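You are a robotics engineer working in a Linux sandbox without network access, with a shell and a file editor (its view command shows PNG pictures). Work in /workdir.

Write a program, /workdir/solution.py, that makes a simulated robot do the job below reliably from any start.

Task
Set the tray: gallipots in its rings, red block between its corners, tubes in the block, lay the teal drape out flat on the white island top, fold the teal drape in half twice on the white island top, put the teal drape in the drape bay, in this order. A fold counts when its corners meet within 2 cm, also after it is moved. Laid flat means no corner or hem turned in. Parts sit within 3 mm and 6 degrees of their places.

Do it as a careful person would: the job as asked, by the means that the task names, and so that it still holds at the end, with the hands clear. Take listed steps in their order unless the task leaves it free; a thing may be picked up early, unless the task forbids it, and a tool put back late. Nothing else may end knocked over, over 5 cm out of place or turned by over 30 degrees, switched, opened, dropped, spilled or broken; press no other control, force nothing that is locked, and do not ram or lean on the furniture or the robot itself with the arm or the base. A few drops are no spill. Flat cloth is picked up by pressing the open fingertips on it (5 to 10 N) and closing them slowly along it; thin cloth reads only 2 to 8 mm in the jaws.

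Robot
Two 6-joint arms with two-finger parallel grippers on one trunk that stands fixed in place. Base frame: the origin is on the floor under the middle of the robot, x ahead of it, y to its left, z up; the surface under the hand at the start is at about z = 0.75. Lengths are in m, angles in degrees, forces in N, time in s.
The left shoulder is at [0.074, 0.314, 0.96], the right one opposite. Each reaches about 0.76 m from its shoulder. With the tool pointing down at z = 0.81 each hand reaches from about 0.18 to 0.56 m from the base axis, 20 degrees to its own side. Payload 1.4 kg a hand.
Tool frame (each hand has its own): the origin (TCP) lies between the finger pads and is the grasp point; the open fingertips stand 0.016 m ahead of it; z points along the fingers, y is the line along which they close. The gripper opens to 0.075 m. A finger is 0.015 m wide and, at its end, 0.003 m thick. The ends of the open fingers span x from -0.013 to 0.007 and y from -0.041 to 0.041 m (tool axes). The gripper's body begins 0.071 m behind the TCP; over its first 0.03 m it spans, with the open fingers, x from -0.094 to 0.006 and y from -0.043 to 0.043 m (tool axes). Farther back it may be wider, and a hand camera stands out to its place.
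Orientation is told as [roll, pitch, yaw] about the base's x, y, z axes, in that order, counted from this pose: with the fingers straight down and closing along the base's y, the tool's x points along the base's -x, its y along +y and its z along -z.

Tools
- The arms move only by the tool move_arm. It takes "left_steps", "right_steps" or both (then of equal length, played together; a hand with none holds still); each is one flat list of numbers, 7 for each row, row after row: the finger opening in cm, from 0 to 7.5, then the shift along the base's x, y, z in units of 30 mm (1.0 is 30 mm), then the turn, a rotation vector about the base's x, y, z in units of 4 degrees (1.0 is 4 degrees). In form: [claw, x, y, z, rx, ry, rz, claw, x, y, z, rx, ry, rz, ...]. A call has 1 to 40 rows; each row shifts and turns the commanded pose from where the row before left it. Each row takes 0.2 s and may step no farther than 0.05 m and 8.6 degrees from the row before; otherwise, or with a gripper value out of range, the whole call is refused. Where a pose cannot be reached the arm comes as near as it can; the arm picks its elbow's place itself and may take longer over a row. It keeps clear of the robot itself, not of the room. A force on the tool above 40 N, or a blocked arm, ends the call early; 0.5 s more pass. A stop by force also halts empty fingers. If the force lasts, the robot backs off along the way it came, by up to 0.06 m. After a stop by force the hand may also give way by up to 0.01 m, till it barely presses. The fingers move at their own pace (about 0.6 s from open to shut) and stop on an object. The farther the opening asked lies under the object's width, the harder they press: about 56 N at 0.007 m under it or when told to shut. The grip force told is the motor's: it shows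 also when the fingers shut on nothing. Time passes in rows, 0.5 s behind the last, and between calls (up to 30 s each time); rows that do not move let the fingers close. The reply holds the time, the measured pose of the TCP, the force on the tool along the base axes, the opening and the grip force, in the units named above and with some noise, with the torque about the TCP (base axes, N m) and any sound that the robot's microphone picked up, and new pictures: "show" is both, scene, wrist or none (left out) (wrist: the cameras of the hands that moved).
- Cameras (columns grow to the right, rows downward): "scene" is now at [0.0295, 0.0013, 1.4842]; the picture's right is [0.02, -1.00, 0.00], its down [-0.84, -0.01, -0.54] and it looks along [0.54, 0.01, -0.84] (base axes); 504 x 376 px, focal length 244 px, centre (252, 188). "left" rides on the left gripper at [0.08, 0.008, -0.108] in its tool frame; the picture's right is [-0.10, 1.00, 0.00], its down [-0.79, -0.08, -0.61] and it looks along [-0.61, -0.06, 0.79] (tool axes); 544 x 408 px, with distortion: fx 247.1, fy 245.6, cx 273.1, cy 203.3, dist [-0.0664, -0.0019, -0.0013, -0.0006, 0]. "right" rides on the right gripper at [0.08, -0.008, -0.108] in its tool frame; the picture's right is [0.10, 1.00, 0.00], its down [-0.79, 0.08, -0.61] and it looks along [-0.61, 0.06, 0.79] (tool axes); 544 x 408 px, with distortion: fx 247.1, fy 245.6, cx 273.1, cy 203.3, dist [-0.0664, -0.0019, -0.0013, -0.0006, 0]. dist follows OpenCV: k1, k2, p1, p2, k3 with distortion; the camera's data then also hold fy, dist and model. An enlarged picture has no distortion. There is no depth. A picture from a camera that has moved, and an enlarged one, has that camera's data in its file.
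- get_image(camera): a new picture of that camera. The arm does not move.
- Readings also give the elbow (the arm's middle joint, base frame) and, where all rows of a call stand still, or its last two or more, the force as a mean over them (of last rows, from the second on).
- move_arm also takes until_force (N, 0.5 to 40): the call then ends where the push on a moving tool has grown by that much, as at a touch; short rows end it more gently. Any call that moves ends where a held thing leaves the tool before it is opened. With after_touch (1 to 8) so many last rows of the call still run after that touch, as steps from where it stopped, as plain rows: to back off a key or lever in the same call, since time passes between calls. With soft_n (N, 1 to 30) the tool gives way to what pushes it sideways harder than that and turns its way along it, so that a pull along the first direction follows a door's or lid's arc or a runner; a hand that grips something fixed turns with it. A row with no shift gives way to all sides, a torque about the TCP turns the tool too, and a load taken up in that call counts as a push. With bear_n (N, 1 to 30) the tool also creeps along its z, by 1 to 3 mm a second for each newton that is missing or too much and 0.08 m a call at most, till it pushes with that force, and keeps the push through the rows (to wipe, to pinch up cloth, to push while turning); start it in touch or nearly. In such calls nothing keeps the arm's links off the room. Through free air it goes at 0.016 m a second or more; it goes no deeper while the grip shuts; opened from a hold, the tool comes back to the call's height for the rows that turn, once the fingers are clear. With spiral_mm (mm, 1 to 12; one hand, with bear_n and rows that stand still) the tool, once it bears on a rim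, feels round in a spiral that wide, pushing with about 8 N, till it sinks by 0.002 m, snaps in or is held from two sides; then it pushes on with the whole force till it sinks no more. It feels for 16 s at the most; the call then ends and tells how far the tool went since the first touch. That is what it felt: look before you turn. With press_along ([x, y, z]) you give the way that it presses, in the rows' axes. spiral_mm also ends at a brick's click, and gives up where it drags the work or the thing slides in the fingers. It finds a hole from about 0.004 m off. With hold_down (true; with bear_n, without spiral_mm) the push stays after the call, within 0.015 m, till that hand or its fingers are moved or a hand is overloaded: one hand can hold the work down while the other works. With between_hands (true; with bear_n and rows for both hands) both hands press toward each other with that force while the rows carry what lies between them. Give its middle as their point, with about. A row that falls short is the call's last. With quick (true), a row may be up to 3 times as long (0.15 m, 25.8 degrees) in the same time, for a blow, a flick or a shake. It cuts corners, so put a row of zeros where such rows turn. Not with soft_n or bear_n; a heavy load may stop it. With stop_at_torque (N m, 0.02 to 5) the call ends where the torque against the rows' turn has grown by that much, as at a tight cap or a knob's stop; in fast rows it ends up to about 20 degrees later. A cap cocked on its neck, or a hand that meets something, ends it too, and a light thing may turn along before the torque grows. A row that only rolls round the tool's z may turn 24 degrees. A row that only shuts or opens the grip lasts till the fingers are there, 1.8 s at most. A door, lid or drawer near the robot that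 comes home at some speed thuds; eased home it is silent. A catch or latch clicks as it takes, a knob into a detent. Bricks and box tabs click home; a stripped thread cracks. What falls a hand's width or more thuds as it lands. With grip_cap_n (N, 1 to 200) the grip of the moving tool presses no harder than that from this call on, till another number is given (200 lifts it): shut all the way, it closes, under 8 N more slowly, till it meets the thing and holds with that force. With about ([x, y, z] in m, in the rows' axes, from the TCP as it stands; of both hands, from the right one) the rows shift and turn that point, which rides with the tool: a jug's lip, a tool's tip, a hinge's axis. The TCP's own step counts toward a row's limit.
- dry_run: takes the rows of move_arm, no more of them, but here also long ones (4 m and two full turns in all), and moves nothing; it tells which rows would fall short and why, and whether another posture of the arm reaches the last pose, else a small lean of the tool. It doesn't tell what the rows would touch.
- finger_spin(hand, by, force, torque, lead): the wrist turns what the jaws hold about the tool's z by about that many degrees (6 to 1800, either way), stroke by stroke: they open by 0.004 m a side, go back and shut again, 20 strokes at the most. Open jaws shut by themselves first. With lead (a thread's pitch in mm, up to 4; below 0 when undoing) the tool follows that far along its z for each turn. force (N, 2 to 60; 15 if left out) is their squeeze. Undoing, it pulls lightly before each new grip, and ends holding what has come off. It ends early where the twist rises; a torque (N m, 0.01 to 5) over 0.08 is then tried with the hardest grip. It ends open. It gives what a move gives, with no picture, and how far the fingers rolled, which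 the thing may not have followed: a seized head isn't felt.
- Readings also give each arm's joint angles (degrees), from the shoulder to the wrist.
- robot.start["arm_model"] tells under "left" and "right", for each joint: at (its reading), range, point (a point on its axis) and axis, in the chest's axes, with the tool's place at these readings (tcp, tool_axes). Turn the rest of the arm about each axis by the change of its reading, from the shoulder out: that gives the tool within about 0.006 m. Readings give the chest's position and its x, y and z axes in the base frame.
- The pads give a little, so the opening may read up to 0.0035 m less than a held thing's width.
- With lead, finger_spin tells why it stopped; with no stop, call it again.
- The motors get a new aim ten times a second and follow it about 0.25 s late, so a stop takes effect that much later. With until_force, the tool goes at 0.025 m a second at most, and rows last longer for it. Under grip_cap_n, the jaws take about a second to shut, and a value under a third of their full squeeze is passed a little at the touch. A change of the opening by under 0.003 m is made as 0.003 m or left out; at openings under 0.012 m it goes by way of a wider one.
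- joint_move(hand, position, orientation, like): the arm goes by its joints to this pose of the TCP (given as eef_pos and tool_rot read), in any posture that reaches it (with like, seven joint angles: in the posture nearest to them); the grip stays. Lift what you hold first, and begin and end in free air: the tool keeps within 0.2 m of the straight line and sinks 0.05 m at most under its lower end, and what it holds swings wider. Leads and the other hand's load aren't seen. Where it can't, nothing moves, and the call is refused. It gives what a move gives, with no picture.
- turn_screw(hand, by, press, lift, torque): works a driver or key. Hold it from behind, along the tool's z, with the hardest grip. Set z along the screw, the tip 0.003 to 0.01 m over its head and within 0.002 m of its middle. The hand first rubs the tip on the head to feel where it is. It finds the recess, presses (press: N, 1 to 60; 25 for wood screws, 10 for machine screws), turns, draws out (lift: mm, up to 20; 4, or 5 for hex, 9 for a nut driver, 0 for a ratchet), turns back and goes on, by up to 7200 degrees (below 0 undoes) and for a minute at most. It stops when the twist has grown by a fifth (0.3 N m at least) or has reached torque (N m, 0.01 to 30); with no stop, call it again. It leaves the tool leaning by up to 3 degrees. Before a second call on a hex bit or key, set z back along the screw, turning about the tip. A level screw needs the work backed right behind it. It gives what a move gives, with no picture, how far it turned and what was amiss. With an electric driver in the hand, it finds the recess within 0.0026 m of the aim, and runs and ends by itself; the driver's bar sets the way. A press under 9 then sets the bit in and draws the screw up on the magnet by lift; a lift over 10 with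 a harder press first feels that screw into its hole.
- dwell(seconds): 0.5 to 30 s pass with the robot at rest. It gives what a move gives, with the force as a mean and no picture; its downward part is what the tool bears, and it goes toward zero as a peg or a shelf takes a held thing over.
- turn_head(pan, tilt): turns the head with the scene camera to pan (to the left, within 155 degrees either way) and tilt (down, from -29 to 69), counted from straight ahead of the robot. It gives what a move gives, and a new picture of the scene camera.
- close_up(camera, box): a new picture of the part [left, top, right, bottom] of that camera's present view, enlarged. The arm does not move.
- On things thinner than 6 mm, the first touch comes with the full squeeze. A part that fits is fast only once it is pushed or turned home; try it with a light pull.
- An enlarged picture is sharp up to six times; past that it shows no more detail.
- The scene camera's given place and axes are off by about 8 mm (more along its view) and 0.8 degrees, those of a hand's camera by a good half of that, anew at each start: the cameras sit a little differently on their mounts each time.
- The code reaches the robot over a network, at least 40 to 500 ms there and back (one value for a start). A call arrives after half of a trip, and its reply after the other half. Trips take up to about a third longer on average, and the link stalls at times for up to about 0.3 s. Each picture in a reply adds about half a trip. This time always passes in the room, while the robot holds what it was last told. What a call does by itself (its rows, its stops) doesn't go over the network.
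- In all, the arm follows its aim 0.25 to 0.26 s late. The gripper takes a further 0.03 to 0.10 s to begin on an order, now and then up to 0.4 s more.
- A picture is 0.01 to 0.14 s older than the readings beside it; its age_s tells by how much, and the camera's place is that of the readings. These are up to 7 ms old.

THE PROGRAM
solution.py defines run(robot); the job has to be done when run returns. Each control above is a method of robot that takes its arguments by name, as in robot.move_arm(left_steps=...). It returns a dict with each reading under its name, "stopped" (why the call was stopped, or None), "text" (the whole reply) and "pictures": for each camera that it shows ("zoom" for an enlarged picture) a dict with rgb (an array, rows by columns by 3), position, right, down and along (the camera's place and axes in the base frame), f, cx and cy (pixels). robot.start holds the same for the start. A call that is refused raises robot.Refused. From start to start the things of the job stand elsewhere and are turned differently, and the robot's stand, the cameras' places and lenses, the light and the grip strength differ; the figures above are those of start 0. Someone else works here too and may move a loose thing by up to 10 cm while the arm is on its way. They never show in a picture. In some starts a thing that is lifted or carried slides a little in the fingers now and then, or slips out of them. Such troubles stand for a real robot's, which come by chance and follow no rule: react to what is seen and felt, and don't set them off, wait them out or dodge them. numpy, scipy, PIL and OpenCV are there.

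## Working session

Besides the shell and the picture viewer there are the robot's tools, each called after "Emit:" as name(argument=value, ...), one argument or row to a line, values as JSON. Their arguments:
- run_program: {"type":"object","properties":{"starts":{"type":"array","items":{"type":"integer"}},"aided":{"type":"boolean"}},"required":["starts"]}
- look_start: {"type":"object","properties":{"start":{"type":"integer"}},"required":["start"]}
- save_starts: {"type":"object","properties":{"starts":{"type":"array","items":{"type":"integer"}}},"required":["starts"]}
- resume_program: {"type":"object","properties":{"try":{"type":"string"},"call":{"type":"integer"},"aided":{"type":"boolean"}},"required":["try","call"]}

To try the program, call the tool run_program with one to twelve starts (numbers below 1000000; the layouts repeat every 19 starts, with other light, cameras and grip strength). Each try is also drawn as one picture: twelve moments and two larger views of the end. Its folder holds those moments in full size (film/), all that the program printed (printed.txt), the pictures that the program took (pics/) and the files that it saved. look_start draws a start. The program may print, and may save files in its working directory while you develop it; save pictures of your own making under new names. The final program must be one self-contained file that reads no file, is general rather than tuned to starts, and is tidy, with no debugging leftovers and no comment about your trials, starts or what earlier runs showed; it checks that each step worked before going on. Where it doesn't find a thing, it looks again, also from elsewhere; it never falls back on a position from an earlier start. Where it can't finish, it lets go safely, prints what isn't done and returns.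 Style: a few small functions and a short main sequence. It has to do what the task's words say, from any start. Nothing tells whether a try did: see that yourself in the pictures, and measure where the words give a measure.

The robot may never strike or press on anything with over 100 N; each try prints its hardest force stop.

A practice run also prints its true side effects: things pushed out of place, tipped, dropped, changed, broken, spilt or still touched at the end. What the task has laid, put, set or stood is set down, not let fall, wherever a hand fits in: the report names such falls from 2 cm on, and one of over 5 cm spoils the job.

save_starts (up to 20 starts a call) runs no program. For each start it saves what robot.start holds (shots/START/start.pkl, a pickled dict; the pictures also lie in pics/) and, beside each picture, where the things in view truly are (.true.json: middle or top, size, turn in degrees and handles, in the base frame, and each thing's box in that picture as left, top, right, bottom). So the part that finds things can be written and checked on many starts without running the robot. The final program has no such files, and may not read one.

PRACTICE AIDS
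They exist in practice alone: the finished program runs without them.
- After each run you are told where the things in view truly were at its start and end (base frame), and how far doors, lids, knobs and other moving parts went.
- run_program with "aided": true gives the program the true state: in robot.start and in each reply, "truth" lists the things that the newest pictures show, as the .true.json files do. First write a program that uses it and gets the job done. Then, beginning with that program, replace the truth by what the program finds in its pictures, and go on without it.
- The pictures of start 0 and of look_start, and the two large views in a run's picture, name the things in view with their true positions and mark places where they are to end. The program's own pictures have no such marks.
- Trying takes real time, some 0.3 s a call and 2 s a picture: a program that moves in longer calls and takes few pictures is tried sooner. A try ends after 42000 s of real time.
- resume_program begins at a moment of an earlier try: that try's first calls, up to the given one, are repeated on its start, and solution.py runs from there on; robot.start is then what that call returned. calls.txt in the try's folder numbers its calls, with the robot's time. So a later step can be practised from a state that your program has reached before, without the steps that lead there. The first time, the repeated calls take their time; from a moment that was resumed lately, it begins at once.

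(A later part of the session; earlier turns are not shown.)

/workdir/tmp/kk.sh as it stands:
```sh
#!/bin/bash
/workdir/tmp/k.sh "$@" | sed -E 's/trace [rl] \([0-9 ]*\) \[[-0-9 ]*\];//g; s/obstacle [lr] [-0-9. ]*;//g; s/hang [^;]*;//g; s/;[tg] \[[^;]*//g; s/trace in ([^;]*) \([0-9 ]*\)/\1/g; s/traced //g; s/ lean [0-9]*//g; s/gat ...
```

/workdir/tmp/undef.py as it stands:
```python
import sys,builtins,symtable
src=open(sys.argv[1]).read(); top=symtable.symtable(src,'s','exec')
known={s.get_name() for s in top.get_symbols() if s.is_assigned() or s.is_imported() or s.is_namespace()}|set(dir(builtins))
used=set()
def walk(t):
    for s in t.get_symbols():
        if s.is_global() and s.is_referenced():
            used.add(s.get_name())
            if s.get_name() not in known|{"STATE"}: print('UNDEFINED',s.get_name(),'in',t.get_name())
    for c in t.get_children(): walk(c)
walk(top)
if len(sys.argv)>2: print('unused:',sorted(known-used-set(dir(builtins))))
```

View /workdir/tmp/m.png

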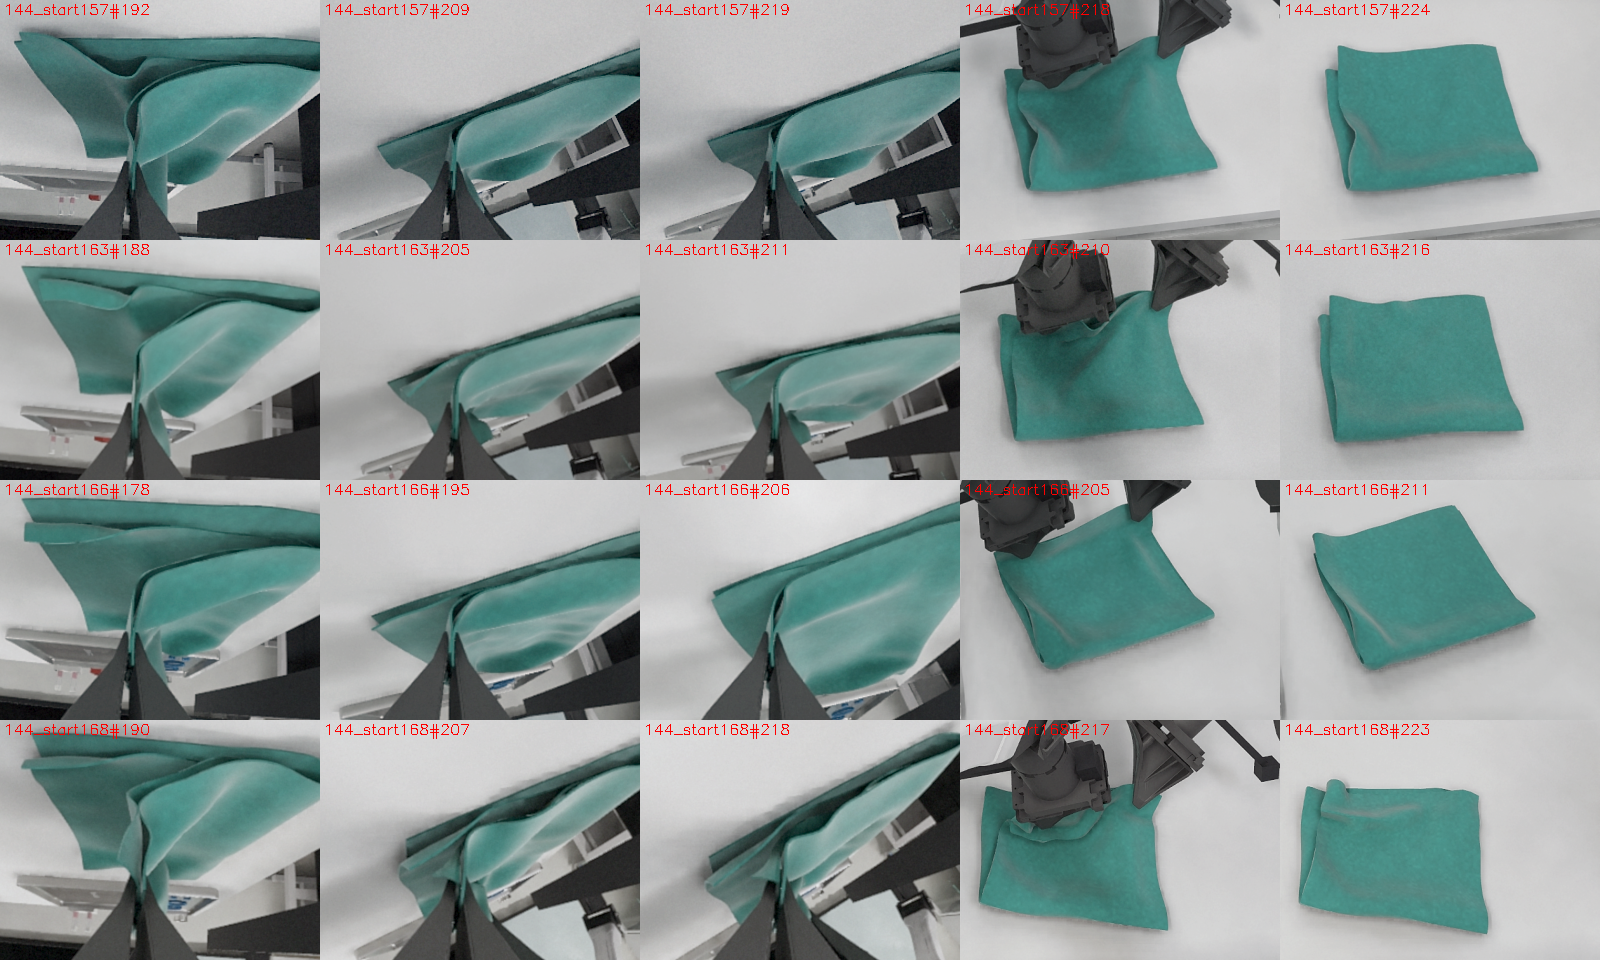

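```bash
cd /workdir && cat dev/p5_drape.py
```

```text
# ---------------------------------------------------------------- holding the drape by a hem

FINGER_END = 0.016
EMPTY = 0.0008                 # shut jaws that read less hold no cloth
TWO_LAYERS = (0.00205, 0.0036)  # what they read on two flat layers
BITE, BESIDE = 0.0365, 0.008   # a hem is taken with one finger so far inside it and one so far beside it
LEANS, ROLLS = np.arange(-36, 73, 6), np.arange(-42, 91, 6)
LOW_TILTS = [(lean, roll) for lean in range(0, 49, 6) for roll in (54, 48, 42)]


class Hold:
    """A hand's place on a hem, so far along it from a corner; `inward` points across the hem into the cloth."""

    def __init__(self, arm, corner, along, reach, inward, yaw=-90, lean=0):
        self.arm, self.corner, self.along, self.reach, self.inward = arm, corner, along, reach, inward
        self.yaw, self.lean, self.roll = yaw, lean, 0

    @property
    def tip(self):
        return placed(self.arm.pose, [0, 0, FINGER_END])

    def pose(self, tip, lean, roll):
        """The tool's pose, leaning along the hem and rolled inwards about it, with the fingertips there."""
        upright = hand_pose(tip, heading(self.inward) + self.yaw, lean)
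        axes = turn(np.cross(self.inward, UP) * np.radians(roll)) @ upright[:3, :3]
        return frame(tip - axes @ [0, 0, FINGER_END], axes)

    def place(self, corner):
        """Where the fingertips belong when the corner lies there."""
        return level(corner + (self.along + self.inward) * self.reach, TOP)

    def sight(self, view, doubt):
        """Finds the corner, and the hand's place on the hem, in a picture; tells whether both show."""
        points = teal_outline(view)
        corner = sight_corner(points, self.corner, self.along, self.inward, doubt) if self.reach else self.corner
        hem = None if corner is None else sight_hem(points, corner + self.along * self.reach, self.inward)
        if hem is not None:
            self.corner, self.hem = corner, level(hem, TOP)
        return hem is not None

    def ease(self, tips, roll, other, rolls=ROLLS, force=0):
        """The lean and roll nearest to the wanted ones that reach these places at ease beside the other arm."""
        best = (np.inf, None)
        for cost, *tilt in sorted((1.5 * abs(a - self.lean) + abs(b - roll), a, b) for a in LEANS for b in rolls):
            if cost >= best[0]:
                break
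            for tip in tips:
                cost += self.arm.strain(self.pose(tip, *tilt), other, force) / len(tips) if cost < best[0] else 0
            best = min(best, (cost, tilt), key=lambda option: option[0])
        if best[1] is None:
            raise Failed(f"the drape is out of the {self.arm.side} arm's reach")
        return best[1]


def look_at_hem(rig, hold, tilt):
    """Brings the hand over its place on the hem, and returns a picture that shows the corner."""
    arm = hold.arm
    for back, doubt in ((0.07, 0.04), (0.15, 0.12), (0.07, 0.04), (0.11, 0.04), (0.15, 0.04)):
        tip = level(hold.corner + hold.along * hold.reach + hold.inward * 0.01, TOP)
        away = unit(UP * 0.4 - hold.pose(tip, *hold.ease([tip], tilt, NO_BALLS))[:3, 2])
        over = tip + away * back
        rig.travel({arm: hold.pose(over, *hold.ease([tip + UP * 0.01, over], tilt, rig.hull_beside(arm)))})
        view = rig.look(arm)
        if hold.sight(view, doubt) and doubt < 0.05:
            return view
    raise Slipped("the drape's hem was not where it had been seen")


def scoop(rig, hold):
    """Presses one fingertip on the cloth, and sweeps the hem up against it with the other."""
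    arm, force = hold.arm, 10
    for bite in BITE + np.array([0, 0.003, 0.006, 0.009]):
        arm.opening = opening = bite + BESIDE
        widths = np.r_[np.arange(opening, 0.0115, -0.005), 0]
        tilts = np.degrees(0.0006 / np.maximum(widths, 0.02))
        view, aim = look_at_hem(rig, hold, tilts[0]), bite + 0.0015
        for excess in np.arange(0.002, 0.009, 0.001):
            tip = hold.hem + hold.inward * (aim - opening / 2)
            lean, _ = hold.ease([tip, tip + hold.inward * opening / 2], tilts[0], rig.hull_beside(arm), tilts[:1], force)
            lower = rig.press(arm, hold.pose(tip, lean, tilts[0]), force)
            view.refresh()
            hold.sight(view, 0.04)
            off = (hold.tip - hold.hem) @ hold.inward + opening / 2 - bite
            log('NOTE press', arm.side, round(lower, 4), 'lean', lean, 'off', round(off, 4), 'J3', round(np.degrees(arm.angles[2])))
            if abs(lower) < 0.004 and -0.0015 < off < excess:
                break
            aim -= np.clip(off / 2, -0.002, 0.002) * (abs(lower) < 0.004)
        inner = level(hold.tip + hold.inward * opening / 2, TOP)
        poses = [hold.pose(inner - hold.inward * max(width, 0.003) / 2, lean, tilt) for width, tilt in zip(widths, tilts)]
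        if rig.play({arm: arm.aims(poses[1:], -force * UP)}, {arm: widths[1:]}):
            rig.grip([arm], 0)
        poses = [shifted(pose, UP * 0.012) for pose in poses]
        rig.move({arm: poses[-1:]}, speed=0.05, learn=False)
        hold.taken = (inner - hold.hem) @ hold.inward
        log('NOTE scoop', arm.side, arm.width, 'taken', round(hold.taken, 4), 'reach', round((inner - hold.corner) @ hold.along, 4))
        if arm.width > EMPTY:
            hold.reach, hold.start, hold.lean = (inner - hold.corner) @ hold.along, inner, lean
            return
        rig.play({arm: arm.aims(poses[::-1], np.zeros(3))}, {arm: widths[::-1]})
        rig.move({arm: [shifted(poses[0], UP * 0.04)]})
    raise Failed("the drape's hem could not be picked up")


def gather(rig, hold, slant):
    """Sets a fingertip on the table on either side of a corner, and shuts them on all its layers."""
    arm, force = hold.arm, 9
    for hold.reach in hold.reach + np.array([0, 0.003, 0.006]):
        arm.opening, hold.lean = min(OPEN, 3 * hold.reach + 0.028), 6
        view, hold.lean = look_at_hem(rig, hold, 0), slant
        for _ in range(4):
            lean, _ = hold.ease([hold.place(hold.corner)], 0, rig.hull_beside(arm), [0], force)
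            lower = rig.press(arm, hold.pose(hold.place(hold.corner), lean, 0), force)
            view.refresh()
            hold.sight(view, 0.04)
            if max(abs(lower), apart(hold.tip, hold.place(hold.corner))) < 0.004:
                break
        pose, hold.start = hold.pose(level(hold.tip, TOP), lean, 0), level(hold.tip, TOP)
        widths = np.r_[np.arange(arm.opening - 0.008, 0.0115, -0.008), 0]
        if rig.play({arm: arm.aims([pose] * len(widths), -force * UP)}, {arm: widths}):
            rig.grip([arm], 0)
        log('NOTE key gather', arm.side[0], arm.width, 'lean', lean, ((hold.tip - hold.corner) @ np.c_[hold.inward, hold.along] * 1000).round())
        taken = (hold.tip - hold.corner) @ (hold.inward + hold.along) / 2
        rig.move({arm: [shifted(pose, UP * 0.012)]}, speed=0.05, learn=False)
        if arm.width > EMPTY:
            hold.reach, hold.taken, hold.lean = taken, taken, lean
            return
        rig.grip([arm], OPEN)
        rig.move({arm: [shifted(pose, UP * 0.05)]})
    raise Failed("the drape's corner could not be picked up")


def lower_finger(hold, tilt, along, inward, up, opening=OPEN):
    """The pose of the rolled hand that has its lower fingertip so far along, inwards and up from the corner."""
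    across = hold.inward * np.cos(np.radians(tilt[1])) + UP * np.sin(np.radians(tilt[1]))
    tip = level(hold.corner, TOP + up) + hold.along * along + hold.inward * inward
    return hold.pose(tip + across * (opening / 2 + 0.003), *tilt)


def easiest_tilt(rig, hold, steps):
    """The least strain with which the lower finger takes these steps, and the lean and roll for it."""
    other = rig.hull_beside(hold.arm) - [0, 0, 0, 0.008]
    return min((max(hold.arm.strain(lower_finger(hold, tilt, *step), other) for step in steps)
                + 0.1 * abs(tilt[0] - 24) - tilt[1], tilt) for tilt in LOW_TILTS)


def face_corner(rig, hold, last_step):
    """Sets the lower finger on the top in front of the corner, and finds the corner from there."""
    arm, points, beside = hold.arm, survey_drape(rig), (0.01, -0.028)
    arm.opening, hold.corner = OPEN, points[(points @ (hold.along + hold.inward)).argmin()]
    _, tilt = easiest_tilt(rig, hold, [(*beside, 0), last_step])
    log('PEEK', _N[0]); log('NOTE trace', arm.side[0], tilt, mm(hold.corner[:2]))
    rig.travel({arm: lower_finger(hold, tilt, *beside, 0.05)})
    rig.feel_top(arm, lower_finger(hold, tilt, *beside, 0), 4)
    seen = sight_corner(teal_outline(rig.look(arm)), hold.corner, hold.along, hold.inward, 0.05)
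    hold.corner = hold.corner if seen is None else seen


def slip_under(rig, hold, holder, depth, space):
    """Slides the lower finger aslant under the hem beside the hand that holds it up; tells whether cloth covers it now."""
    arm, (far, aside) = hold.arm, (holder.tip - hold.corner) @ np.c_[hold.along, hold.inward]
    ways = []
    for along in far - space - np.array([0, 0.006, 0.015, 0.025, 0.035]):
        hem = (aside - holder.taken) * along / far
        steps = np.array([(0, -0.042, 0.022), (0, -0.016, 0.018), (0, -0.011, 0.002), (-0.055, depth - 0.012, 0)]) + (along, hem, 0)
        strain, tilt = easiest_tilt(rig, hold, steps)
        ways.append((strain - 2000 * along, tilt, steps, level(hold.corner + hold.along * along + hold.inward * hem, TOP + 0.008)))
    _, tilt, steps, guess = min(ways, key=lambda way: way[0])
    hold.lean, hold.roll = tilt
    log('NOTE trace in', mm([far, aside, far - steps[0][0]]), tilt)
    if rig.move({arm: [shifted(arm.pose, UP * 0.015), lower_finger(hold, tilt, *steps[0])]}, 0.08):
        return False
    hem = sight_hem(teal_outline(rig.look(arm), guess[2]), guess, hold.inward, 0.04)
    log('PEEKB', _N[0]); log('NOTE key hem', None if hem is None else mm((hem - guess) @ hold.inward))
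    poses = [shifted(lower_finger(hold, tilt, *step), 0 if hem is None else hem - guess) for step in steps]
    if rig.move({arm: poses[1:3]}, 0.06):
        return False
    log(TRUTH and log('PEEKS', rig.look(holder.arm).n) or None); log(TRUTH and log('PEEKD', rig.look(arm).n) or None)
    if rig.move({arm: poses[2:]}, 0.05, -0.6 * UP):
        return False
    view = rig.look(arm)
    log('PEEKE', _N[0])
    finger = [[(0, np.copysign(y, -arm.pose[2, 1]), 0.008) for y in np.linspace(0.035, 0.045, 11)]]
    return view.sample(teal_mask(view).astype(np.float32), placed(arm.pose, finger)).min() > 0.5


def raised(hold, height):
    """Where a hand holds its corner up so that the hem runs taut to the other corner."""
    return hold.start + (hold.inward + hold.along / 3) * height ** 2 / 0.2 + UP * height


def run_to_corner(rig, hold, holder, steps):
    """Runs the lower finger along under the hem, slackens it and shuts the jaws; tells whether they hold two layers."""
    arm, (_, tilt) = hold.arm, easiest_tilt(rig, hold, [steps[0], steps[-1]])
    halfway = lower_finger(hold, np.mean([tilt, (hold.lean, hold.roll)], 0), 0.06, steps[0][1] + 0.006, 0.001)
    poses, (hold.lean, hold.roll) = [lower_finger(hold, tilt, *step) for step in steps], tilt
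    if rig.move({arm: [halfway, poses[0]]}, speed=0.05, push=-1.5 * UP):
        return False
    log(TRUTH and log('PEEKC', rig.look(arm).n) or None)
    carry(rig, {holder: [holder.tip + holder.along * V('give', 0.01) - UP * V('sink', 0.008)]}, speed=0.05)
    if rig.play({arm: arm.aims(poses, np.zeros(3))}, {arm: [step[3] for step in steps]}):
        rig.grip([arm], 0)
    log('NOTE key traced', arm.side[0], arm.width); peek(rig, arm); pairs(rig, 't')
    return TWO_LAYERS[0] < arm.width < TWO_LAYERS[1]


def take_corner(rig, hold, holder, lift, space):
    """Takes a corner by its faces, while the other hand holds the hem up so high and so far from where the finger enters."""
    for height, depth in ((lift, 0.028), (lift + 0.004, 0.032)):
        steps = [(0.02, depth, 0.007 * (1 - width / OPEN), width) for width in (*np.arange(OPEN, 0.012, -0.01), 0)]
        carry(rig, {holder: [raised(holder, height)]}, speed=0.08)
        face_corner(rig, hold, steps[-1])
        if slip_under(rig, hold, holder, depth, space) and run_to_corner(rig, hold, holder, steps):
            hold.reach, hold.taken, hold.start = 0.023, 0.014, level(hold.tip, TOP)
            return
        log('NOTE key missed')
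        hold.arm.opening = max(hold.arm.opening, 0.02)
        carry(rig, {hold: hold.tip + np.array([[0, 0.005], [0.045, 0.01], [0.045, 0.07]]) @ [-hold.inward, UP]}, speed=0.06)
        rest(rig, [hold.arm])
    raise Slipped("the drape's corner could not be taken between the fingers")


def carry(rig, ways, tilts=None, speed=0.12, push=(0, 0, 0)):
    """Takes the fingertips of each hold through its points, all in step; tilts holds yaw, lean and roll for each."""
    last, paths = {hold: hold.tip for hold in ways}, {hold.arm: [] for hold in ways}
    hulls = {arm: arm.hull(arm.angles + arm.offsets) for arm in rig.arms}
    for index, ends in enumerate(zip(*ways.values())):
        count = int(max(np.linalg.norm(end - last[hold]) for hold, end in zip(ways, ends)) / (0.6 * speed)) + 1
        for hold, tilt in zip(ways, np.broadcast_to(tilts[index], (2, 3)) if tilts else []):
            hold.yaw, hold.lean, hold.roll = tilt
        for tips in np.linspace(list(last.values()), ends, count + 1)[1:]:
            for hold, tip in zip(ways, tips):
                arm, other = hold.arm, hulls[rig.other(hold.arm)]
                pose = hold.pose(tip, *hold.ease([tip], hold.roll, other))
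                paths[arm].append(pose)
                hulls[arm] = arm.hull(arm.solve(pose)[0] + arm.offsets)
        last = dict(zip(ways, ends))
    if rig.move(paths, speed=speed, push=push) or any(hold.arm.opening == 0 and hold.arm.width < EMPTY for hold in ways):
        raise Slipped("the drape slipped out of the fingers")


def settle_tips(rig, ends):
    for _ in range(2):
        off = {hold: [end] for hold, end in ends.items() if np.linalg.norm(end - hold.tip) > 0.0015}
        if off:
            carry(rig, off)


def let_go(rig, ends, opening=0.06, stroke=()):
    """Opens the fingers at these places just over the top, so that the hem unrolls, and withdraws by way of a stroke."""
    settle_tips(rig, ends)
    log(note_release(rig, ends))
    arms = [hold.arm for hold in ends]
    rig.grip(arms, opening, round(opening / 0.02))
    way = np.array([*stroke, (0.03, 0.09)] if stroke else [(0, 0.06), (0, 0.11)])
    carry(rig, {hold: level(hold.tip, TOP) + way @ [hold.inward, UP] for hold in ends}, speed=0.06 if stroke else 0.12)
    rest(rig, arms)


def rest(rig, arms):
    for arm in arms[::-1]:
        rig.travel({arm: rest_pose(arm)})


# ---------------------------------------------------------------- sliding the drape under the fingertips

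def touch_cloth(rig, arm, point, force, opening=0.012, yaw=None, lean=0, roll=0):
    """Presses the fingertips on the cloth, rolled away from the shoulder by so much, and returns the hand's place."""
< truncated lines 271-309 >
...Failed("the drape's hem lies too near the robot")


def spread(rig, tray):
    """Lifts the drape by its near hem till it hangs free, swings it out and lays it down towards the robot."""
    left, right = within_reach(rig)
    across = unit(left - right)
    inward = np.cross(across, UP)
    holds = [Hold(rig.left, left, -across, 0.015, inward), Hold(rig.right, right, across, 0.015, inward)]
    for hold in holds:
        scoop(rig, hold)
    high = DRAPE[0] - holds[0].taken + V('clear', 0.045)
    carry(rig, {hold: [hold.start + inward * 0.1 + UP * 0.17, hold.start + inward * 0.12 + UP * high] for hold in holds},
          [(-90, 0, 20), (-90, 0, 60)])
    rim = placed(tray, TRAY_RIM).min(0)
    corner = level([max(0.262, rim[0] - 0.017), rim[1] - 0.037], TOP)
    span, run = DRAPE[1] + 0.006 - holds[0].reach - holds[1].reach, 0.625 - corner[0]
    for hold in holds:
        hold.inward, hold.lean = toward(0), 0
    ends = {hold: corner + [hold.taken, -holds[0].reach - aside, 0] for hold, aside in zip(holds, (0, span))}
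    carry(rig, {hold: [end + [run - 0.135, 0, high]] for hold, end in ends.items()}, [(-90, 0, 75)])
    rig.call("dwell", seconds=1.5)
    log(hang(rig))
    path = np.array([[run, 0, high], [run, 0, high - V('drop', 0.026)], [run, 0, high - 0.07], [run - 0.025, 0, run - 0.025],
                     [0.2, 0, 0.225], [0.04, 0, 0.07]])
    carry(rig, {hold: end + path for hold, end in ends.items()}, [(-90, 0, roll) for roll in (75, 75, 75, 70, 45, 36)], speed=0.23)
    ends = {hold: end + [0.006, 0, 0.028] for hold, end in ends.items()}
    carry(rig, {hold: [end] for hold, end in ends.items()}, speed=0.08)
    let_go(rig, ends)


def draw_out(rig, other, end, beside, length):
    """Draws the corner at the end of a side outwards if a ridge keeps that side short of its length."""
    way, short = unit(end - other), length - np.linalg.norm(end - other)
    if short > 0.012:
        log('NOTE key draw', mm(short))
        slide_cloth(rig, rig.right, end - way * 0.06 + unit(beside - end) * 0.045, way * min(short - 0.004, 0.05))
        rest(rig, [rig.right])


def lay_flat(rig, tray):
    for _ in range(4):
        spread(rig, tray)
        points = survey_drape(rig)
        log('PEEK', _N[0]); corners(); log('NOTE key blunt', np.array(blunt_corners(points)).astype(int))
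        if has_size(points, DRAPE, 0.015) and not any(blunt_corners(points)):
            return
    raise Failed("the drape would not lie flat")


def far_corner(view, hold, guess, doubts):
    """The corner that lies across the cloth from this hold, as near to the guess as it shows; or None."""
    points = teal_outline(view)
    sightings = [sight_corner(points, guess, hold.along, -hold.inward, doubt) for doubt in doubts]
    return next((corner for corner in sightings if corner is not None), None)


def near_holds(rig, reach, yaw=-90):
    left, right, far_right, far_left = four_corners(survey_drape(rig))
    way = unit(far_left + far_right - left - right)
    across = np.cross(way, UP)
    return [Hold(*place, reach, way, yaw) for place in zip(rig.arms, (left, right), (across, -across))]


class Fold:
    """Two held corners on their way to the free ones; the fingers let go so far aside and short of these as leads tell."""

    def __init__(self, rig, holds, length, leads):
        self.rig, self.holds, self.leads, self.way = rig, holds, leads, holds[0].inward
        self.length, self.taken = length, np.mean([hold.taken for hold in holds])
        self.half = length / 2 - 0.018 - self.taken
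        self.free, self.unseen = {}, set(holds)

    def draw_up(self, far, tilts):
        """Lifts the held corners till the free ones are drawn to this distance from the robot."""
        near = np.mean([hold.corner[0] for hold in self.holds])
        ahead, high = 0.25 - near - self.taken, self.length + 0.325 - self.taken - far
        rise = np.array([[0, 0.06], [ahead, self.half], [ahead, high], [ahead + 0.03, self.half]]) @ [self.way, UP]
        carry(self.rig, {hold: hold.start + hold.along * 0.003 + rise for hold in self.holds}, tilts)
        self.free = {hold: hold.corner + self.way * (far - near) for hold in self.holds}
        self.look()

    def sight(self, hold, view, doubts=(0.06, 0.1)):
        """Looks for the corner on which this hold is to land; one that has not been seen yet is taken to move with it."""
        corner = far_corner(view, hold, self.free[hold], doubts)
        log(note_free(hold, corner, self.free))
        if corner is not None:
            self.unseen, shift = self.unseen - {hold}, corner - self.free[hold]
            for other in self.unseen | {hold}:
                self.free[other] = self.free[other] + shift

    def ends(self, height):
        return {hold: level(self.free[hold], TOP + height) + hold.along * (hold.reach + aside) - self.way * (hold.taken + short)
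                for hold, (aside, short) in zip(self.holds, self.leads)}

    def close_in(self, stages, tilts=None):
        """Takes the hands through places so far short of their ends and so high."""
        carry(self.rig, {hold: end + np.array(stages) @ [-self.way, UP] for hold, end in self.ends(0).items()}, tilts, 0.09)

    def look(self):
        for hold in self.holds[::-1]:
            self.sight(hold, self.rig.look(hold.arm))
        log(peek_held(self))

    def lay_over(self, *stages):
        for stage in stages:
            self.close_in([self.half * np.array(stage)])
            self.look()

    def feel(self):
        """Touches the lower half with each hand, to learn how high the hands really are."""
        for hold in self.holds:
            pose = hold.arm.pose
            self.rig.feel_top(hold.arm, shifted(pose, UP * (TOP + 0.006 - hold.tip[2])), 4)
            self.rig.move({hold.arm: [pose]}, speed=0.05, learn=False)

    def home_in(self, height):
        """Lands by what the right hand sees of the loose corners, anew from above if it is far off; returns the hands' ends."""
        right, stages = self.holds[1], [(0.022, 0.035)]
        for tries_left in range(3, -1, -1):
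            self.close_in([*stages, (0, height)])
            points = teal_outline(self.rig.look(right.arm))
            points = points[apart(points, self.free[right]) < 0.055]
            if not len(points):
                break
            end = points[(points @ (right.along - self.way / 2)).argmin()] + (right.along - self.way) * 0.0265
            shift, off = level(end - self.ends(0)[right], 0), apart(end, right.tip)
            self.free = {hold: corner + shift for hold, corner in self.free.items()}
            log('NOTE key home', mm(end - right.tip)[:2])
            if off < 0.004:
                break
            stages = [*self.half * np.array(V('anew', [(0.7, 0.9), (0.33, 0.5)])), (0.022, 0.035)] if off > 0.008 and tries_left > 1 else []
        return self.ends(height)


def check_size(rig, sides, play, fault):
    if not has_size(survey_drape(rig), sides, play):
        raise Failed(fault)


def flip_hem(rig, spot, way, clear):
    """Pins the cloth with one fingertip, and opens the other one along it to push a turned hem over."""
    arm, force, widths = rig.left if spot[1] > -0.08 else rig.right, 7, np.linspace(0.015, OPEN, 13)
    hold, tilts = Hold(arm, spot, np.cross(way, UP), 0, way), np.degrees(clear / widths)
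    lean, _ = hold.ease([spot, spot + way * 0.06], tilts[-1], rig.hull_beside(arm), tilts[-1:], force)
    poses = [hold.pose(level(spot, CLOTH) + way * width / 2, lean, tilt) for width, tilt in zip(widths, tilts)]
    arm.opening = widths[0]
    rig.travel({arm: shifted(poses[0], UP * 0.04)})
    rig.feel_top(arm, poses[0], force)
    rig.play({arm: arm.aims(poses[1:], -force * UP)}, {arm: widths[1:]})
    log(TRUTH and log('PEEKL', rig.look(arm).n) or None)
    carry(rig, {hold: level(hold.tip, CLOTH) + np.array([[0, 0.007], [0.02, 0.009], [0.02, 0.05]]) @ [way, UP]}, speed=0.05)
    rest(rig, [arm])


def unroll_hem(rig):
    """Turns the hem of the folded drape's upper half out, wherever it has stayed turned back."""
    for share, clear in ((30, 0.0015), (85, 0.0008), (50, 0.0003), (15, 0), (70, -0.0005), (30, -0.001), (None, None)):
        view, points = picture_drape(rig)
        corners = four_corners(points)
        lip, way = turned_hem(view, corners), unit([-1, -1, 1, 1] @ corners)
        if not len(lip):
            return
        log('NOTE key lip', len(lip)); log('PEEK', _N[0]); pairs(None, 'key')
        if share:
            asides, backs = ((lip - corners[3]) @ np.c_[np.cross(way, UP), -way]).T
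            aside = np.percentile(asides, share, method="nearest")
            back = np.percentile(backs[np.abs(asides - aside) < 0.02], 85) + 0.028
            flip_hem(rig, corners[3] + np.cross(way, UP) * np.clip(aside, 0.025, DRAPE[1] - 0.025) - way * back, way, clear)
    raise Failed("the drape's hem stays turned back")


def fold_once(rig, tray):
    holds = near_holds(rig, 0.015)
    for hold in holds[::-1]:
        scoop(rig, hold)
    fold = Fold(rig, holds, DRAPE[0], V('leads1', [(0.001, 0.013), (0.006, -0.0025)]))
    fold.draw_up(max(0.46, tray[0, 3] + 0.145), [(-90, 0, 0)] * 4)
    fold.lay_over((0.5, 0.7), (0.27, 0.5))
    fold.close_in([(0.02, 0.047), (0, 0.027)], [[(-90, 30, roll), (-90, 0, roll)] for roll in (-18, -30)])
    let_go(rig, fold.ends(0.027))
    unroll_hem(rig)
    check_size(rig, DRAPE / [2, 1], 0.025, "the corners of the first fold do not meet")


def left_bound(tray):
    """How far to the left the folded drape may swing, well clear of the tray and within both hands' reach."""
    return placed(tray, TRAY_RIM)[:, 1].min() / 3 - 0.035


def turn_strip(rig, tray):
    """Turns the folded drape to the right by a quarter, sliding it under the fingertips of both hands."""
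    corners = four_corners(survey_drape(rig))
    turned = heading(max([[1, -1, -1, 1], [-1, -1, 1, 1]] @ corners, key=np.linalg.norm)) - 90
    knots = np.add(V('knots', [[0.42, -0.235, -30], [0.445, -0.215, -60], [0.455, -0.165, -94]]), [0, left_bound(tray), 0])
    knots = np.vstack([[*corners.mean(0)[:2], turned], knots[[*(knots[:2, 2] < turned), True]]])
    path = np.vstack([knots[0], *(np.linspace(a, b, 4)[1:] for a, b in zip(knots, knots[1:]))])
    lefts, rights = np.swapaxes([placed(upright(level(place, CLOTH), place[2]), V('spots', [[-0.075, 0.075, 0], [0.01, -0.128, 0]]))
                                 for place in path], 0, 1)
    left = touch_cloth(rig, rig.left, lefts[0], 4, 0.004, V('left_yaw', -18), roll=V('left_roll', 24))
    right = touch_cloth(rig, rig.right, rights[0], 4, 0.004, V('turn_yaw', 75), lean=12)
    tilts = [[(left.yaw + angle * V('follow', 1.25), 0, V('left_roll', 24)), (right.yaw + angle, 12, 0)] for angle in path[1:, 2] - path[0, 2]]
    carry(rig, {left: lefts[1:], right: rights[1:]}, tilts, V('turn_speed', 0.08), -4 * UP)
    lift_fingers(rig, [left, right])
    rest(rig, rig.arms)


def make_room(rig, tray):
    """Slides the turned strip away, so that both hands fit in at its near end."""
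    corners = four_corners(survey_drape(rig))
    shift = [min(0.43, tray[0, 3] + 0.11) - corners[:2, 0].min(), left_bound(tray) - 0.085 - corners[0, 1], 0]
    slide_cloth(rig, rig.right, corners.mean(0) - [0, 0.016, 0], shift)
    rest(rig, [rig.right])
    draw_out(rig, *four_corners(survey_drape(rig))[:3], STRIP[1])
    check_size(rig, STRIP, 0.04, "the first fold came apart as the drape was turned")


def take_end(rig):
    """Takes both corners at the near end of the strip by their faces: each hand holds the end up for the other."""
    holds = left, right = near_holds(rig, 0.012, -45)
    corners, right.yaw = [hold.corner for hold in holds], 90
    gather(rig, left, V('slant', 30))
    carry(rig, {left: [raised(left, height) for height in (0.02, 0.035, 0.046)]}, [(-55, 42, 0), (-72, 48, 0), (-90, 60, -12)], 0.1)
    take_corner(rig, right, left, V('lift', 0.045), V('space', 0.026))
    carry(rig, {left: [raised(left, 0.035), raised(left, 0.012) - left.inward * 0.012],
                right: [raised(right, 0.025), raised(right, 0.04)]},
          [[(-70, 36, 0), (90, 36, 30)], [(-45, 30, 0), (90, 54, 0)]], 0.08)
    let_go(rig, {left: left.tip}, 0.05)
    log(pairs(rig, 'g'))
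    left.yaw = -90
    take_corner(rig, left, right, 0.044, 0.042)
    for hold, corner in zip(holds, corners):
        hold.corner, hold.start = corner, hold.place(corner)
    return holds


def fold_again(rig, tray):
    make_room(rig, tray)
    tilts = [[(-90, 24, roll), (90, 24, roll)] for roll in (24, 0, 0, 0, -24, -36)]
    fold = Fold(rig, take_end(rig), DRAPE[1], V('leads2', [(0.019, 0.024), (-0.001, 0.013)]))
    fold.draw_up(0.46, tilts[:4])
    log(None); BOX[0] = fold.free[fold.holds[1]] + [[0.07, 0.25, 0], [-0.19, -0.08, 0]]
    fold.lay_over((0.54, 0.7), (0.33, 0.5))
    fold.close_in([(0.022, 0.035), (0.012, 0.018)], tilts[4:])
    fold.feel()
    fold.lay_over((0.33, 0.5))
    let_go(rig, fold.home_in(0.018), 0.04, [(0.02, 0.022), (0.035, 0.037)])
    log('PEEKZ', rig.zoom(BOX.pop()).n); BOX.append(None)
    check_size(rig, DRAPE[::-1] / 2, 0.032, "the corners of the second fold do not meet")


def press_crease(rig):
    """Presses the open fingertips on the crease, all along it."""
    points = survey_drape(rig)
    left, right = four_corners(points)[:2]
    along, last = unit(right - left), apart(left, right) - OPEN - 0.016
    for start in (0, 0.025, 0.05, last):
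        spot = left + along * (start + OPEN / 2 + 0.008)
        edge = sight_hem(points, spot, np.cross(UP, along))
        spot = (spot if edge is None else edge) + np.cross(UP, along) * 0.008
        lift_fingers(rig, [touch_cloth(rig, rig.right, spot, 8, opening=OPEN, yaw=heading(along) + 90)])
    rest(rig, [rig.right])


def stow(rig, tray):
    """Slides the packet beside the bay, and draws it over the rim by the corner where its creases meet."""
    press_crease(rig)
    corners = four_corners(survey_drape(rig))
    log(pairs(None, 'key p', FOUR))
    slide_cloth(rig, rig.right, corners.mean(0), level(placed(tray, BAY + [-0.01, -0.2, 0]), CLOTH) - corners[0])
    rest(rig, [rig.right])
    hold = near_holds(rig, V('stow_reach', 0.014), -45)[0]
    log(pairs(None, 'key s', FOUR))
    gather(rig, hold, 42)
    log(pairs(rig, 'key h', FOUR))
    path = placed(tray, BAY + [[0.035, -0.19, 0.04], [0.07, -0.125, 0.05], [0.045, -0.02, 0.04], [0.005, 0.062, 0.03],
                               [-0.072, 0.095, 0.014]])
    carry(rig, {hold: path}, [(yaw, 24, 0) for yaw in (-58, -78, -74, -65, -54)], 0.08)
    log(pairs(rig, 'key c', FOUR))
    let_go(rig, {hold: path[-1]})
    points = placed(np.linalg.inv(tray), survey_drape(rig)) - BAY
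    log('NOTE key bay', mm(points.min(0)[:2]), mm(points.max(0)[:2])); pairs(None, 'key b', FOUR)
    if np.abs(points[:, :2]).max() > BAY_HALF + 0.02:
        raise Failed("the drape does not lie within its bay")
```

```bash
cd /workdir && cat dev/p6_main.py && cat f.sh b.sh && cat tmp/k3.sh
```

```text
# ---------------------------------------------------------------- the job

def set_down(rig):
    holding = [arm for arm in rig.arms if arm.opening == 0 and arm.width > EMPTY]
    if holding:
        rig.move({arm: [shifted(arm.pose, UP * min(0, TOP + 0.028 - arm.point[2]))] for arm in holding}, 0.06, until_force=15)
        rig.grip(holding, min(OPEN, holding[0].width + 0.04), 2)


def clear_hands(rig):
    """Sets down whatever the hands hold, and takes them clear."""
    for step in (lambda: set_down(rig), lambda: withdraw(rig, rig.right), lambda: withdraw(rig, rig.left)):
        try:
            step()
        except (Failed, rig.robot.Refused):
            for arm in rig.arms:
                arm.aim = arm.angles


JOB = [("set the tray", set_tray), ("lay the drape out flat", lay_flat), ("fold the drape in half", fold_once),
       ("turn it for the second fold", turn_strip), ("fold it in half again", fold_again), ("put the drape in its bay", stow)]


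def attempt(rig, tray, step):
    """Takes a step, and begins it anew with clear hands if something gets away."""
    for _ in range(2):
        try:
            return step(rig, tray)
        except Slipped:
            log('NOTE key RETRY', sys.exc_info()[1])
            clear_hands(rig)
    return step(rig, tray)


def run(robot):
    rig, to_do = Rig(robot), list(JOB)
    try:
        tray = get_bearings(rig)
        while to_do:
            attempt(rig, tray, to_do[0][1])
            log(stage(rig, tray, to_do[0][1].__name__))
            del to_do[0]
    except (Failed, robot.Refused) as trouble:
        log(failed())
        clear_hands(rig)
        print(f"Stopped because {trouble}. Not done: {', '.join(name for name, _ in to_do)}.")
#!/bin/bash
# final build: parts without the development hooks
cd /workdir; python3 - <<'PY'
import re,glob
s=''.join(open(f).read() for f in sorted(glob.glob('dev/p[0-9]_*.py')))
s=re.sub(r'^ *log\(.*\n','',s,flags=re.M)
s=re.sub(r"\bV\('\w+', ((?:[^()]|\([^()]*\))*)\)",r'\1',s)
s=re.sub(r'\n{4,}','\n\n\n',s)
open('solution.py','w').write(s)
PY
python3 -m py_compile solution.py && python3 tmp/undef.py solution.py x; wc solution.py
#!/bin/bash
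# development build: parts + debug hooks + experiment
cd /workdir; cat dev/p[0-9]_*.py dev/dbg.py "$@" > solution.py; python3 -m py_compile solution.py && python3 tmp/undef.py solution.py && date
#!/bin/bash
/workdir/tmp/kk.sh "$@" | sed -E 's/;[psh] \[[^;]*//g; s/;c \[[^;]*//g; s/bay [^;]*;//; s/;b \[[^;]*//; s/clearance [0-9.]*;//g; s/V 1;//'
```

```bash
cd /workdir && sed -n 268,312p dev/p5_drape.py && tmp/k3.sh 144
```

```text
def touch_cloth(rig, arm, point, force, opening=0.012, yaw=None, lean=0, roll=0):
    """Presses the fingertips on the cloth, rolled away from the shoulder by so much, and returns the hand's place."""
    tip, bearing = level(point, CLOTH), arm.bearing(point)
    hold = Hold(arm, tip, toward(bearing + 90), 0, toward(bearing), 0 if yaw is None else yaw - bearing, lean)
    pose = hold.pose(tip, *hold.ease([tip, tip + UP * 0.04], roll, rig.hull_beside(arm), [roll], force))
    arm.opening = opening
    rig.travel({arm: shifted(pose, UP * 0.04)})
    rig.feel_top(arm, pose, force)
    return hold


def lift_fingers(rig, holds):
    carry(rig, {hold: hold.tip + np.outer([0.012, 0.045], UP) for hold in holds}, speed=0.08)


def slide_cloth(rig, arm, point, shift):
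    """Presses the fingertips on the cloth and slides it along."""
    hold = touch_cloth(rig, arm, point, 5)
    end, way = hold.tip + shift, unit(shift)
    for lead in (0, 1, 1):
        short = (end - hold.tip) @ way
        if short > 0.002:
            carry(rig, {hold: [end + way * short * lead]}, speed=0.04, push=5 * (0.5 * way - UP))
    lift_fingers(rig, [hold])


# ---------------------------------------------------------------- spreading, folding and stowing the drape

def within_reach(rig):
    """The ends of the drape's near hem, after they have been pushed clear of the robot."""
    for _ in range(3):
        left, right = near_hem(survey_drape(rig))
        across = unit(left - right)
        ends = [(rig.left, left, -across), (rig.right, right, across)]
        close = [(arm, end, along) for arm, end, along in ends if end[0] < 0.258]
        for arm, end, along in close:
            slide_cloth(rig, arm, end + np.cross(across, UP) * 0.05 + along * 0.05, toward(0) * (0.28 - end[0]))
            rest(rig, [arm])
        if not close:
            return left, right
    raise Failed("the drape's hem lies too near the robot")


def spread(rig, tray):
    """Lifts the drape by its near hem till it hangs free, swings it out and lays it down towards the robot."""
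144_151: @23;@56;fold_once [-10 2 21,11 13 13] max 23;@93;turned [4 8 21,11 -12 13] max 22;@105;G 24 [ 9. 12.];[171 36 26];hem 4;r 25;[151 53 42];hem 7;l 24;home [27 13];home [4 0];home [6 3];home [2 2];fold_again [6 -3 2,4 -2 3,-1 -2 6] max 8;@219;G 46 [12. 10.];stow [6 0 2,8 7 2,-6 5 5] max 14;@267;
144_152: @21;@54;fold_once [-16 2 24,4 10 14] max 28;@90;turned [3 13 23,9 -6 14] max 26;@102;G 32 [16. 18.];[166 51 26];hem -3;r 24;[141 39 42];hem 16;l 21;home [7 -2];home [2 0];fold_again [5 0 1,7 -9 1,3 -4 5] max 11;@213;G 42 [16. 16.];stow [4 4 1,3 -7 2,-5 -6 5] max 14;@264;
144_157: @21;@52;lip 488;[-72 -19 24,13 21 13] max 78;fold_once [10 -9 3,13 22 13] max 28;@97;turned [-9 -9 3,15 -15 12] max 24;@109;draw 12;G 36 [ 8. 16.];[163 42 26];hem -3;r 26;[145 50 42];hem 6;l 23;home [-1 -8];home [7 5];home [3 -7];home [4 1];fold_again [5 -4 1,1 -15 0,-1 -19 2] max 19;@226;G 4 [11. 14.];stow [4 -2 2,-3 -14 0,-10 -18 3] max 21;@276;
144_160: @21;@54;fold_once [-5 -3 19,5 6 12] max 19;@90;turned [-2 3 19,6 -5 12] max 19;@102;G 4 [11. 13.];[174 42 26];hem 9;r 25;[147 49 42];hem 23;l 25;home [5 2];home [3 0];fold_again [-1 -6 2,2 -6 3,-5 -6 5] max 9;@210;G 45 [12. 15.];stow [0 -2 2,1 -1 3,-10 -4 5] max 11;@262;
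144_161: @21;@52;fold_once [-15 1 19,10 11 11] max 24;@93;turned [3 11 19,9 -9 11] max 22;@105;G 27 [14. 14.];[153 47 26];hem 2;r 25;[143 44 42];hem 9;l 22;home [-3 4];home [-2 -2];fold_again [4 -1 1,14 -4 2,9 3 6] max 14;@220;G 4 [13. 14.];stow [5 2 1,14 -4 1,6 3 6] max 14;@270;
144_162: @21;@52;fold_once [-3 1 24,14 12 11] max 24;@87;turned [1 2 23,10 -15 11] max 23;@99;G 34 [12. 15.];[167 47 26];hem -14;r 26;[142 41 42];hem 9;l 24;home [-8 -5];home [4 4];home [6 4];home [-6 -3];fold_again [5 -10 1,16 -5 1,8 1 6] max 16;@212;G 46 [12. 14.];FAILED Failed(the drape does not lie within its bay) [(run 1931) (attempt 1919) (stow 1889)];
144_163: @21;@54;lip 196;[-60 -32 31,9 9 11] max 74;fold_once [-12 -14 15,10 8 11] max 23;@98;turned [-14 10 15,8 -10 10] max 22;@110;G 37 [14. 14.];[161 37 26];hem -3;r 25;[144 56 42];hem 8;l 25;home [3 -4];home [1 0];fold_again [-8 -10 2,0 -17 1,-7 -15 5] max 17;@218;G 32 [17. 12.];stow [-8 -8 2,-1 -15 2,-12 -13 5] max 18;@269;
144_164: @21;@50;lip 361;[-60 -23 37,5 10 14] max 74;fold_once [-6 -9 18,6 10 14] max 21;@96;turned [-7 6 19,9 -6 14] max 21;@108;G 28 [ 8. 11.];[169 30 26];hem 2;r 26;[153 54 42];hem 2;l 24;home [12 9];home [3 -1];fold_again [-5 -8 11,9 8 1,2 4 5] max 23;@216;G 68 [11. 13.];stow [-3 -8 2,7 7 3,-5 0 5] max 18;@264;
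144_165: @21;@59;fold_once [1 2 16,11 10 13] max 19;@94;turned [3 -3 14,8 -11 13] max 18;@106;draw 13;G 37 [ 6. 13.];[171 52 26];hem -6;r 24;[142 40 42];hem 25;l 24;home [0 -3];fold_again [3 -8 2,5 -7 3,-2 -1 6] max 9;@218;G 31 [10. 12.];stow [3 -4 2,4 -3 3,-7 1 6] max 12;@272;
144_166: @21;@52;fold_once [-15 -3 19,4 14 15] max 24;@89;turned [-1 10 20,12 -5 15] max 22;@101;G 23 [ 7. 14.];[176 38 26];hem 0;r 27;[159 48 42];hem 6;l 27;home [13 4];home [16 9];home [9 6];home [7 2];fold_again [2 0 2,10 8 2,8 5 4] max 12;@213;G 49 [10. 16.];stow [1 1 1,8 9 2,3 5 5] max 12;@263;
144_167: @21;@60;fold_once [-15 1 18,4 10 15] max 23;@97;turned [2 8 16,8 -5 15] max 18;@109;G 42 [10. 13.];[175 38 26];hem -1;r 25;[154 57 42];hem 5;l 25;home [8 8];home [6 6];home [1 0];fold_again [3 1 1,9 -2 3,5 0 5] max 9;@217;G 44 [12. 15.];stow [2 2 1,9 -1 2,-2 -1 5] max 11;@267;
144_168: @21;@66;fold_once [-7 5 16,8 13 12] max 19;@101;turned [5 6 17,9 -10 12] max 18;@113;G 4 [12. 10.];[164 55 26];hem -13;r 26;[124 35 42];hem 17;l 24;home [-8 -6];home [5 -4];home [1 -5];home [1 -4];fold_again [6 -6 1,-7 -1 3,-9 -16 14] max 23;@225;G 35 [ 9. 10.];stow [7 -1 2,-3 -2 5,-15 -15 22] max 32;@280;
```

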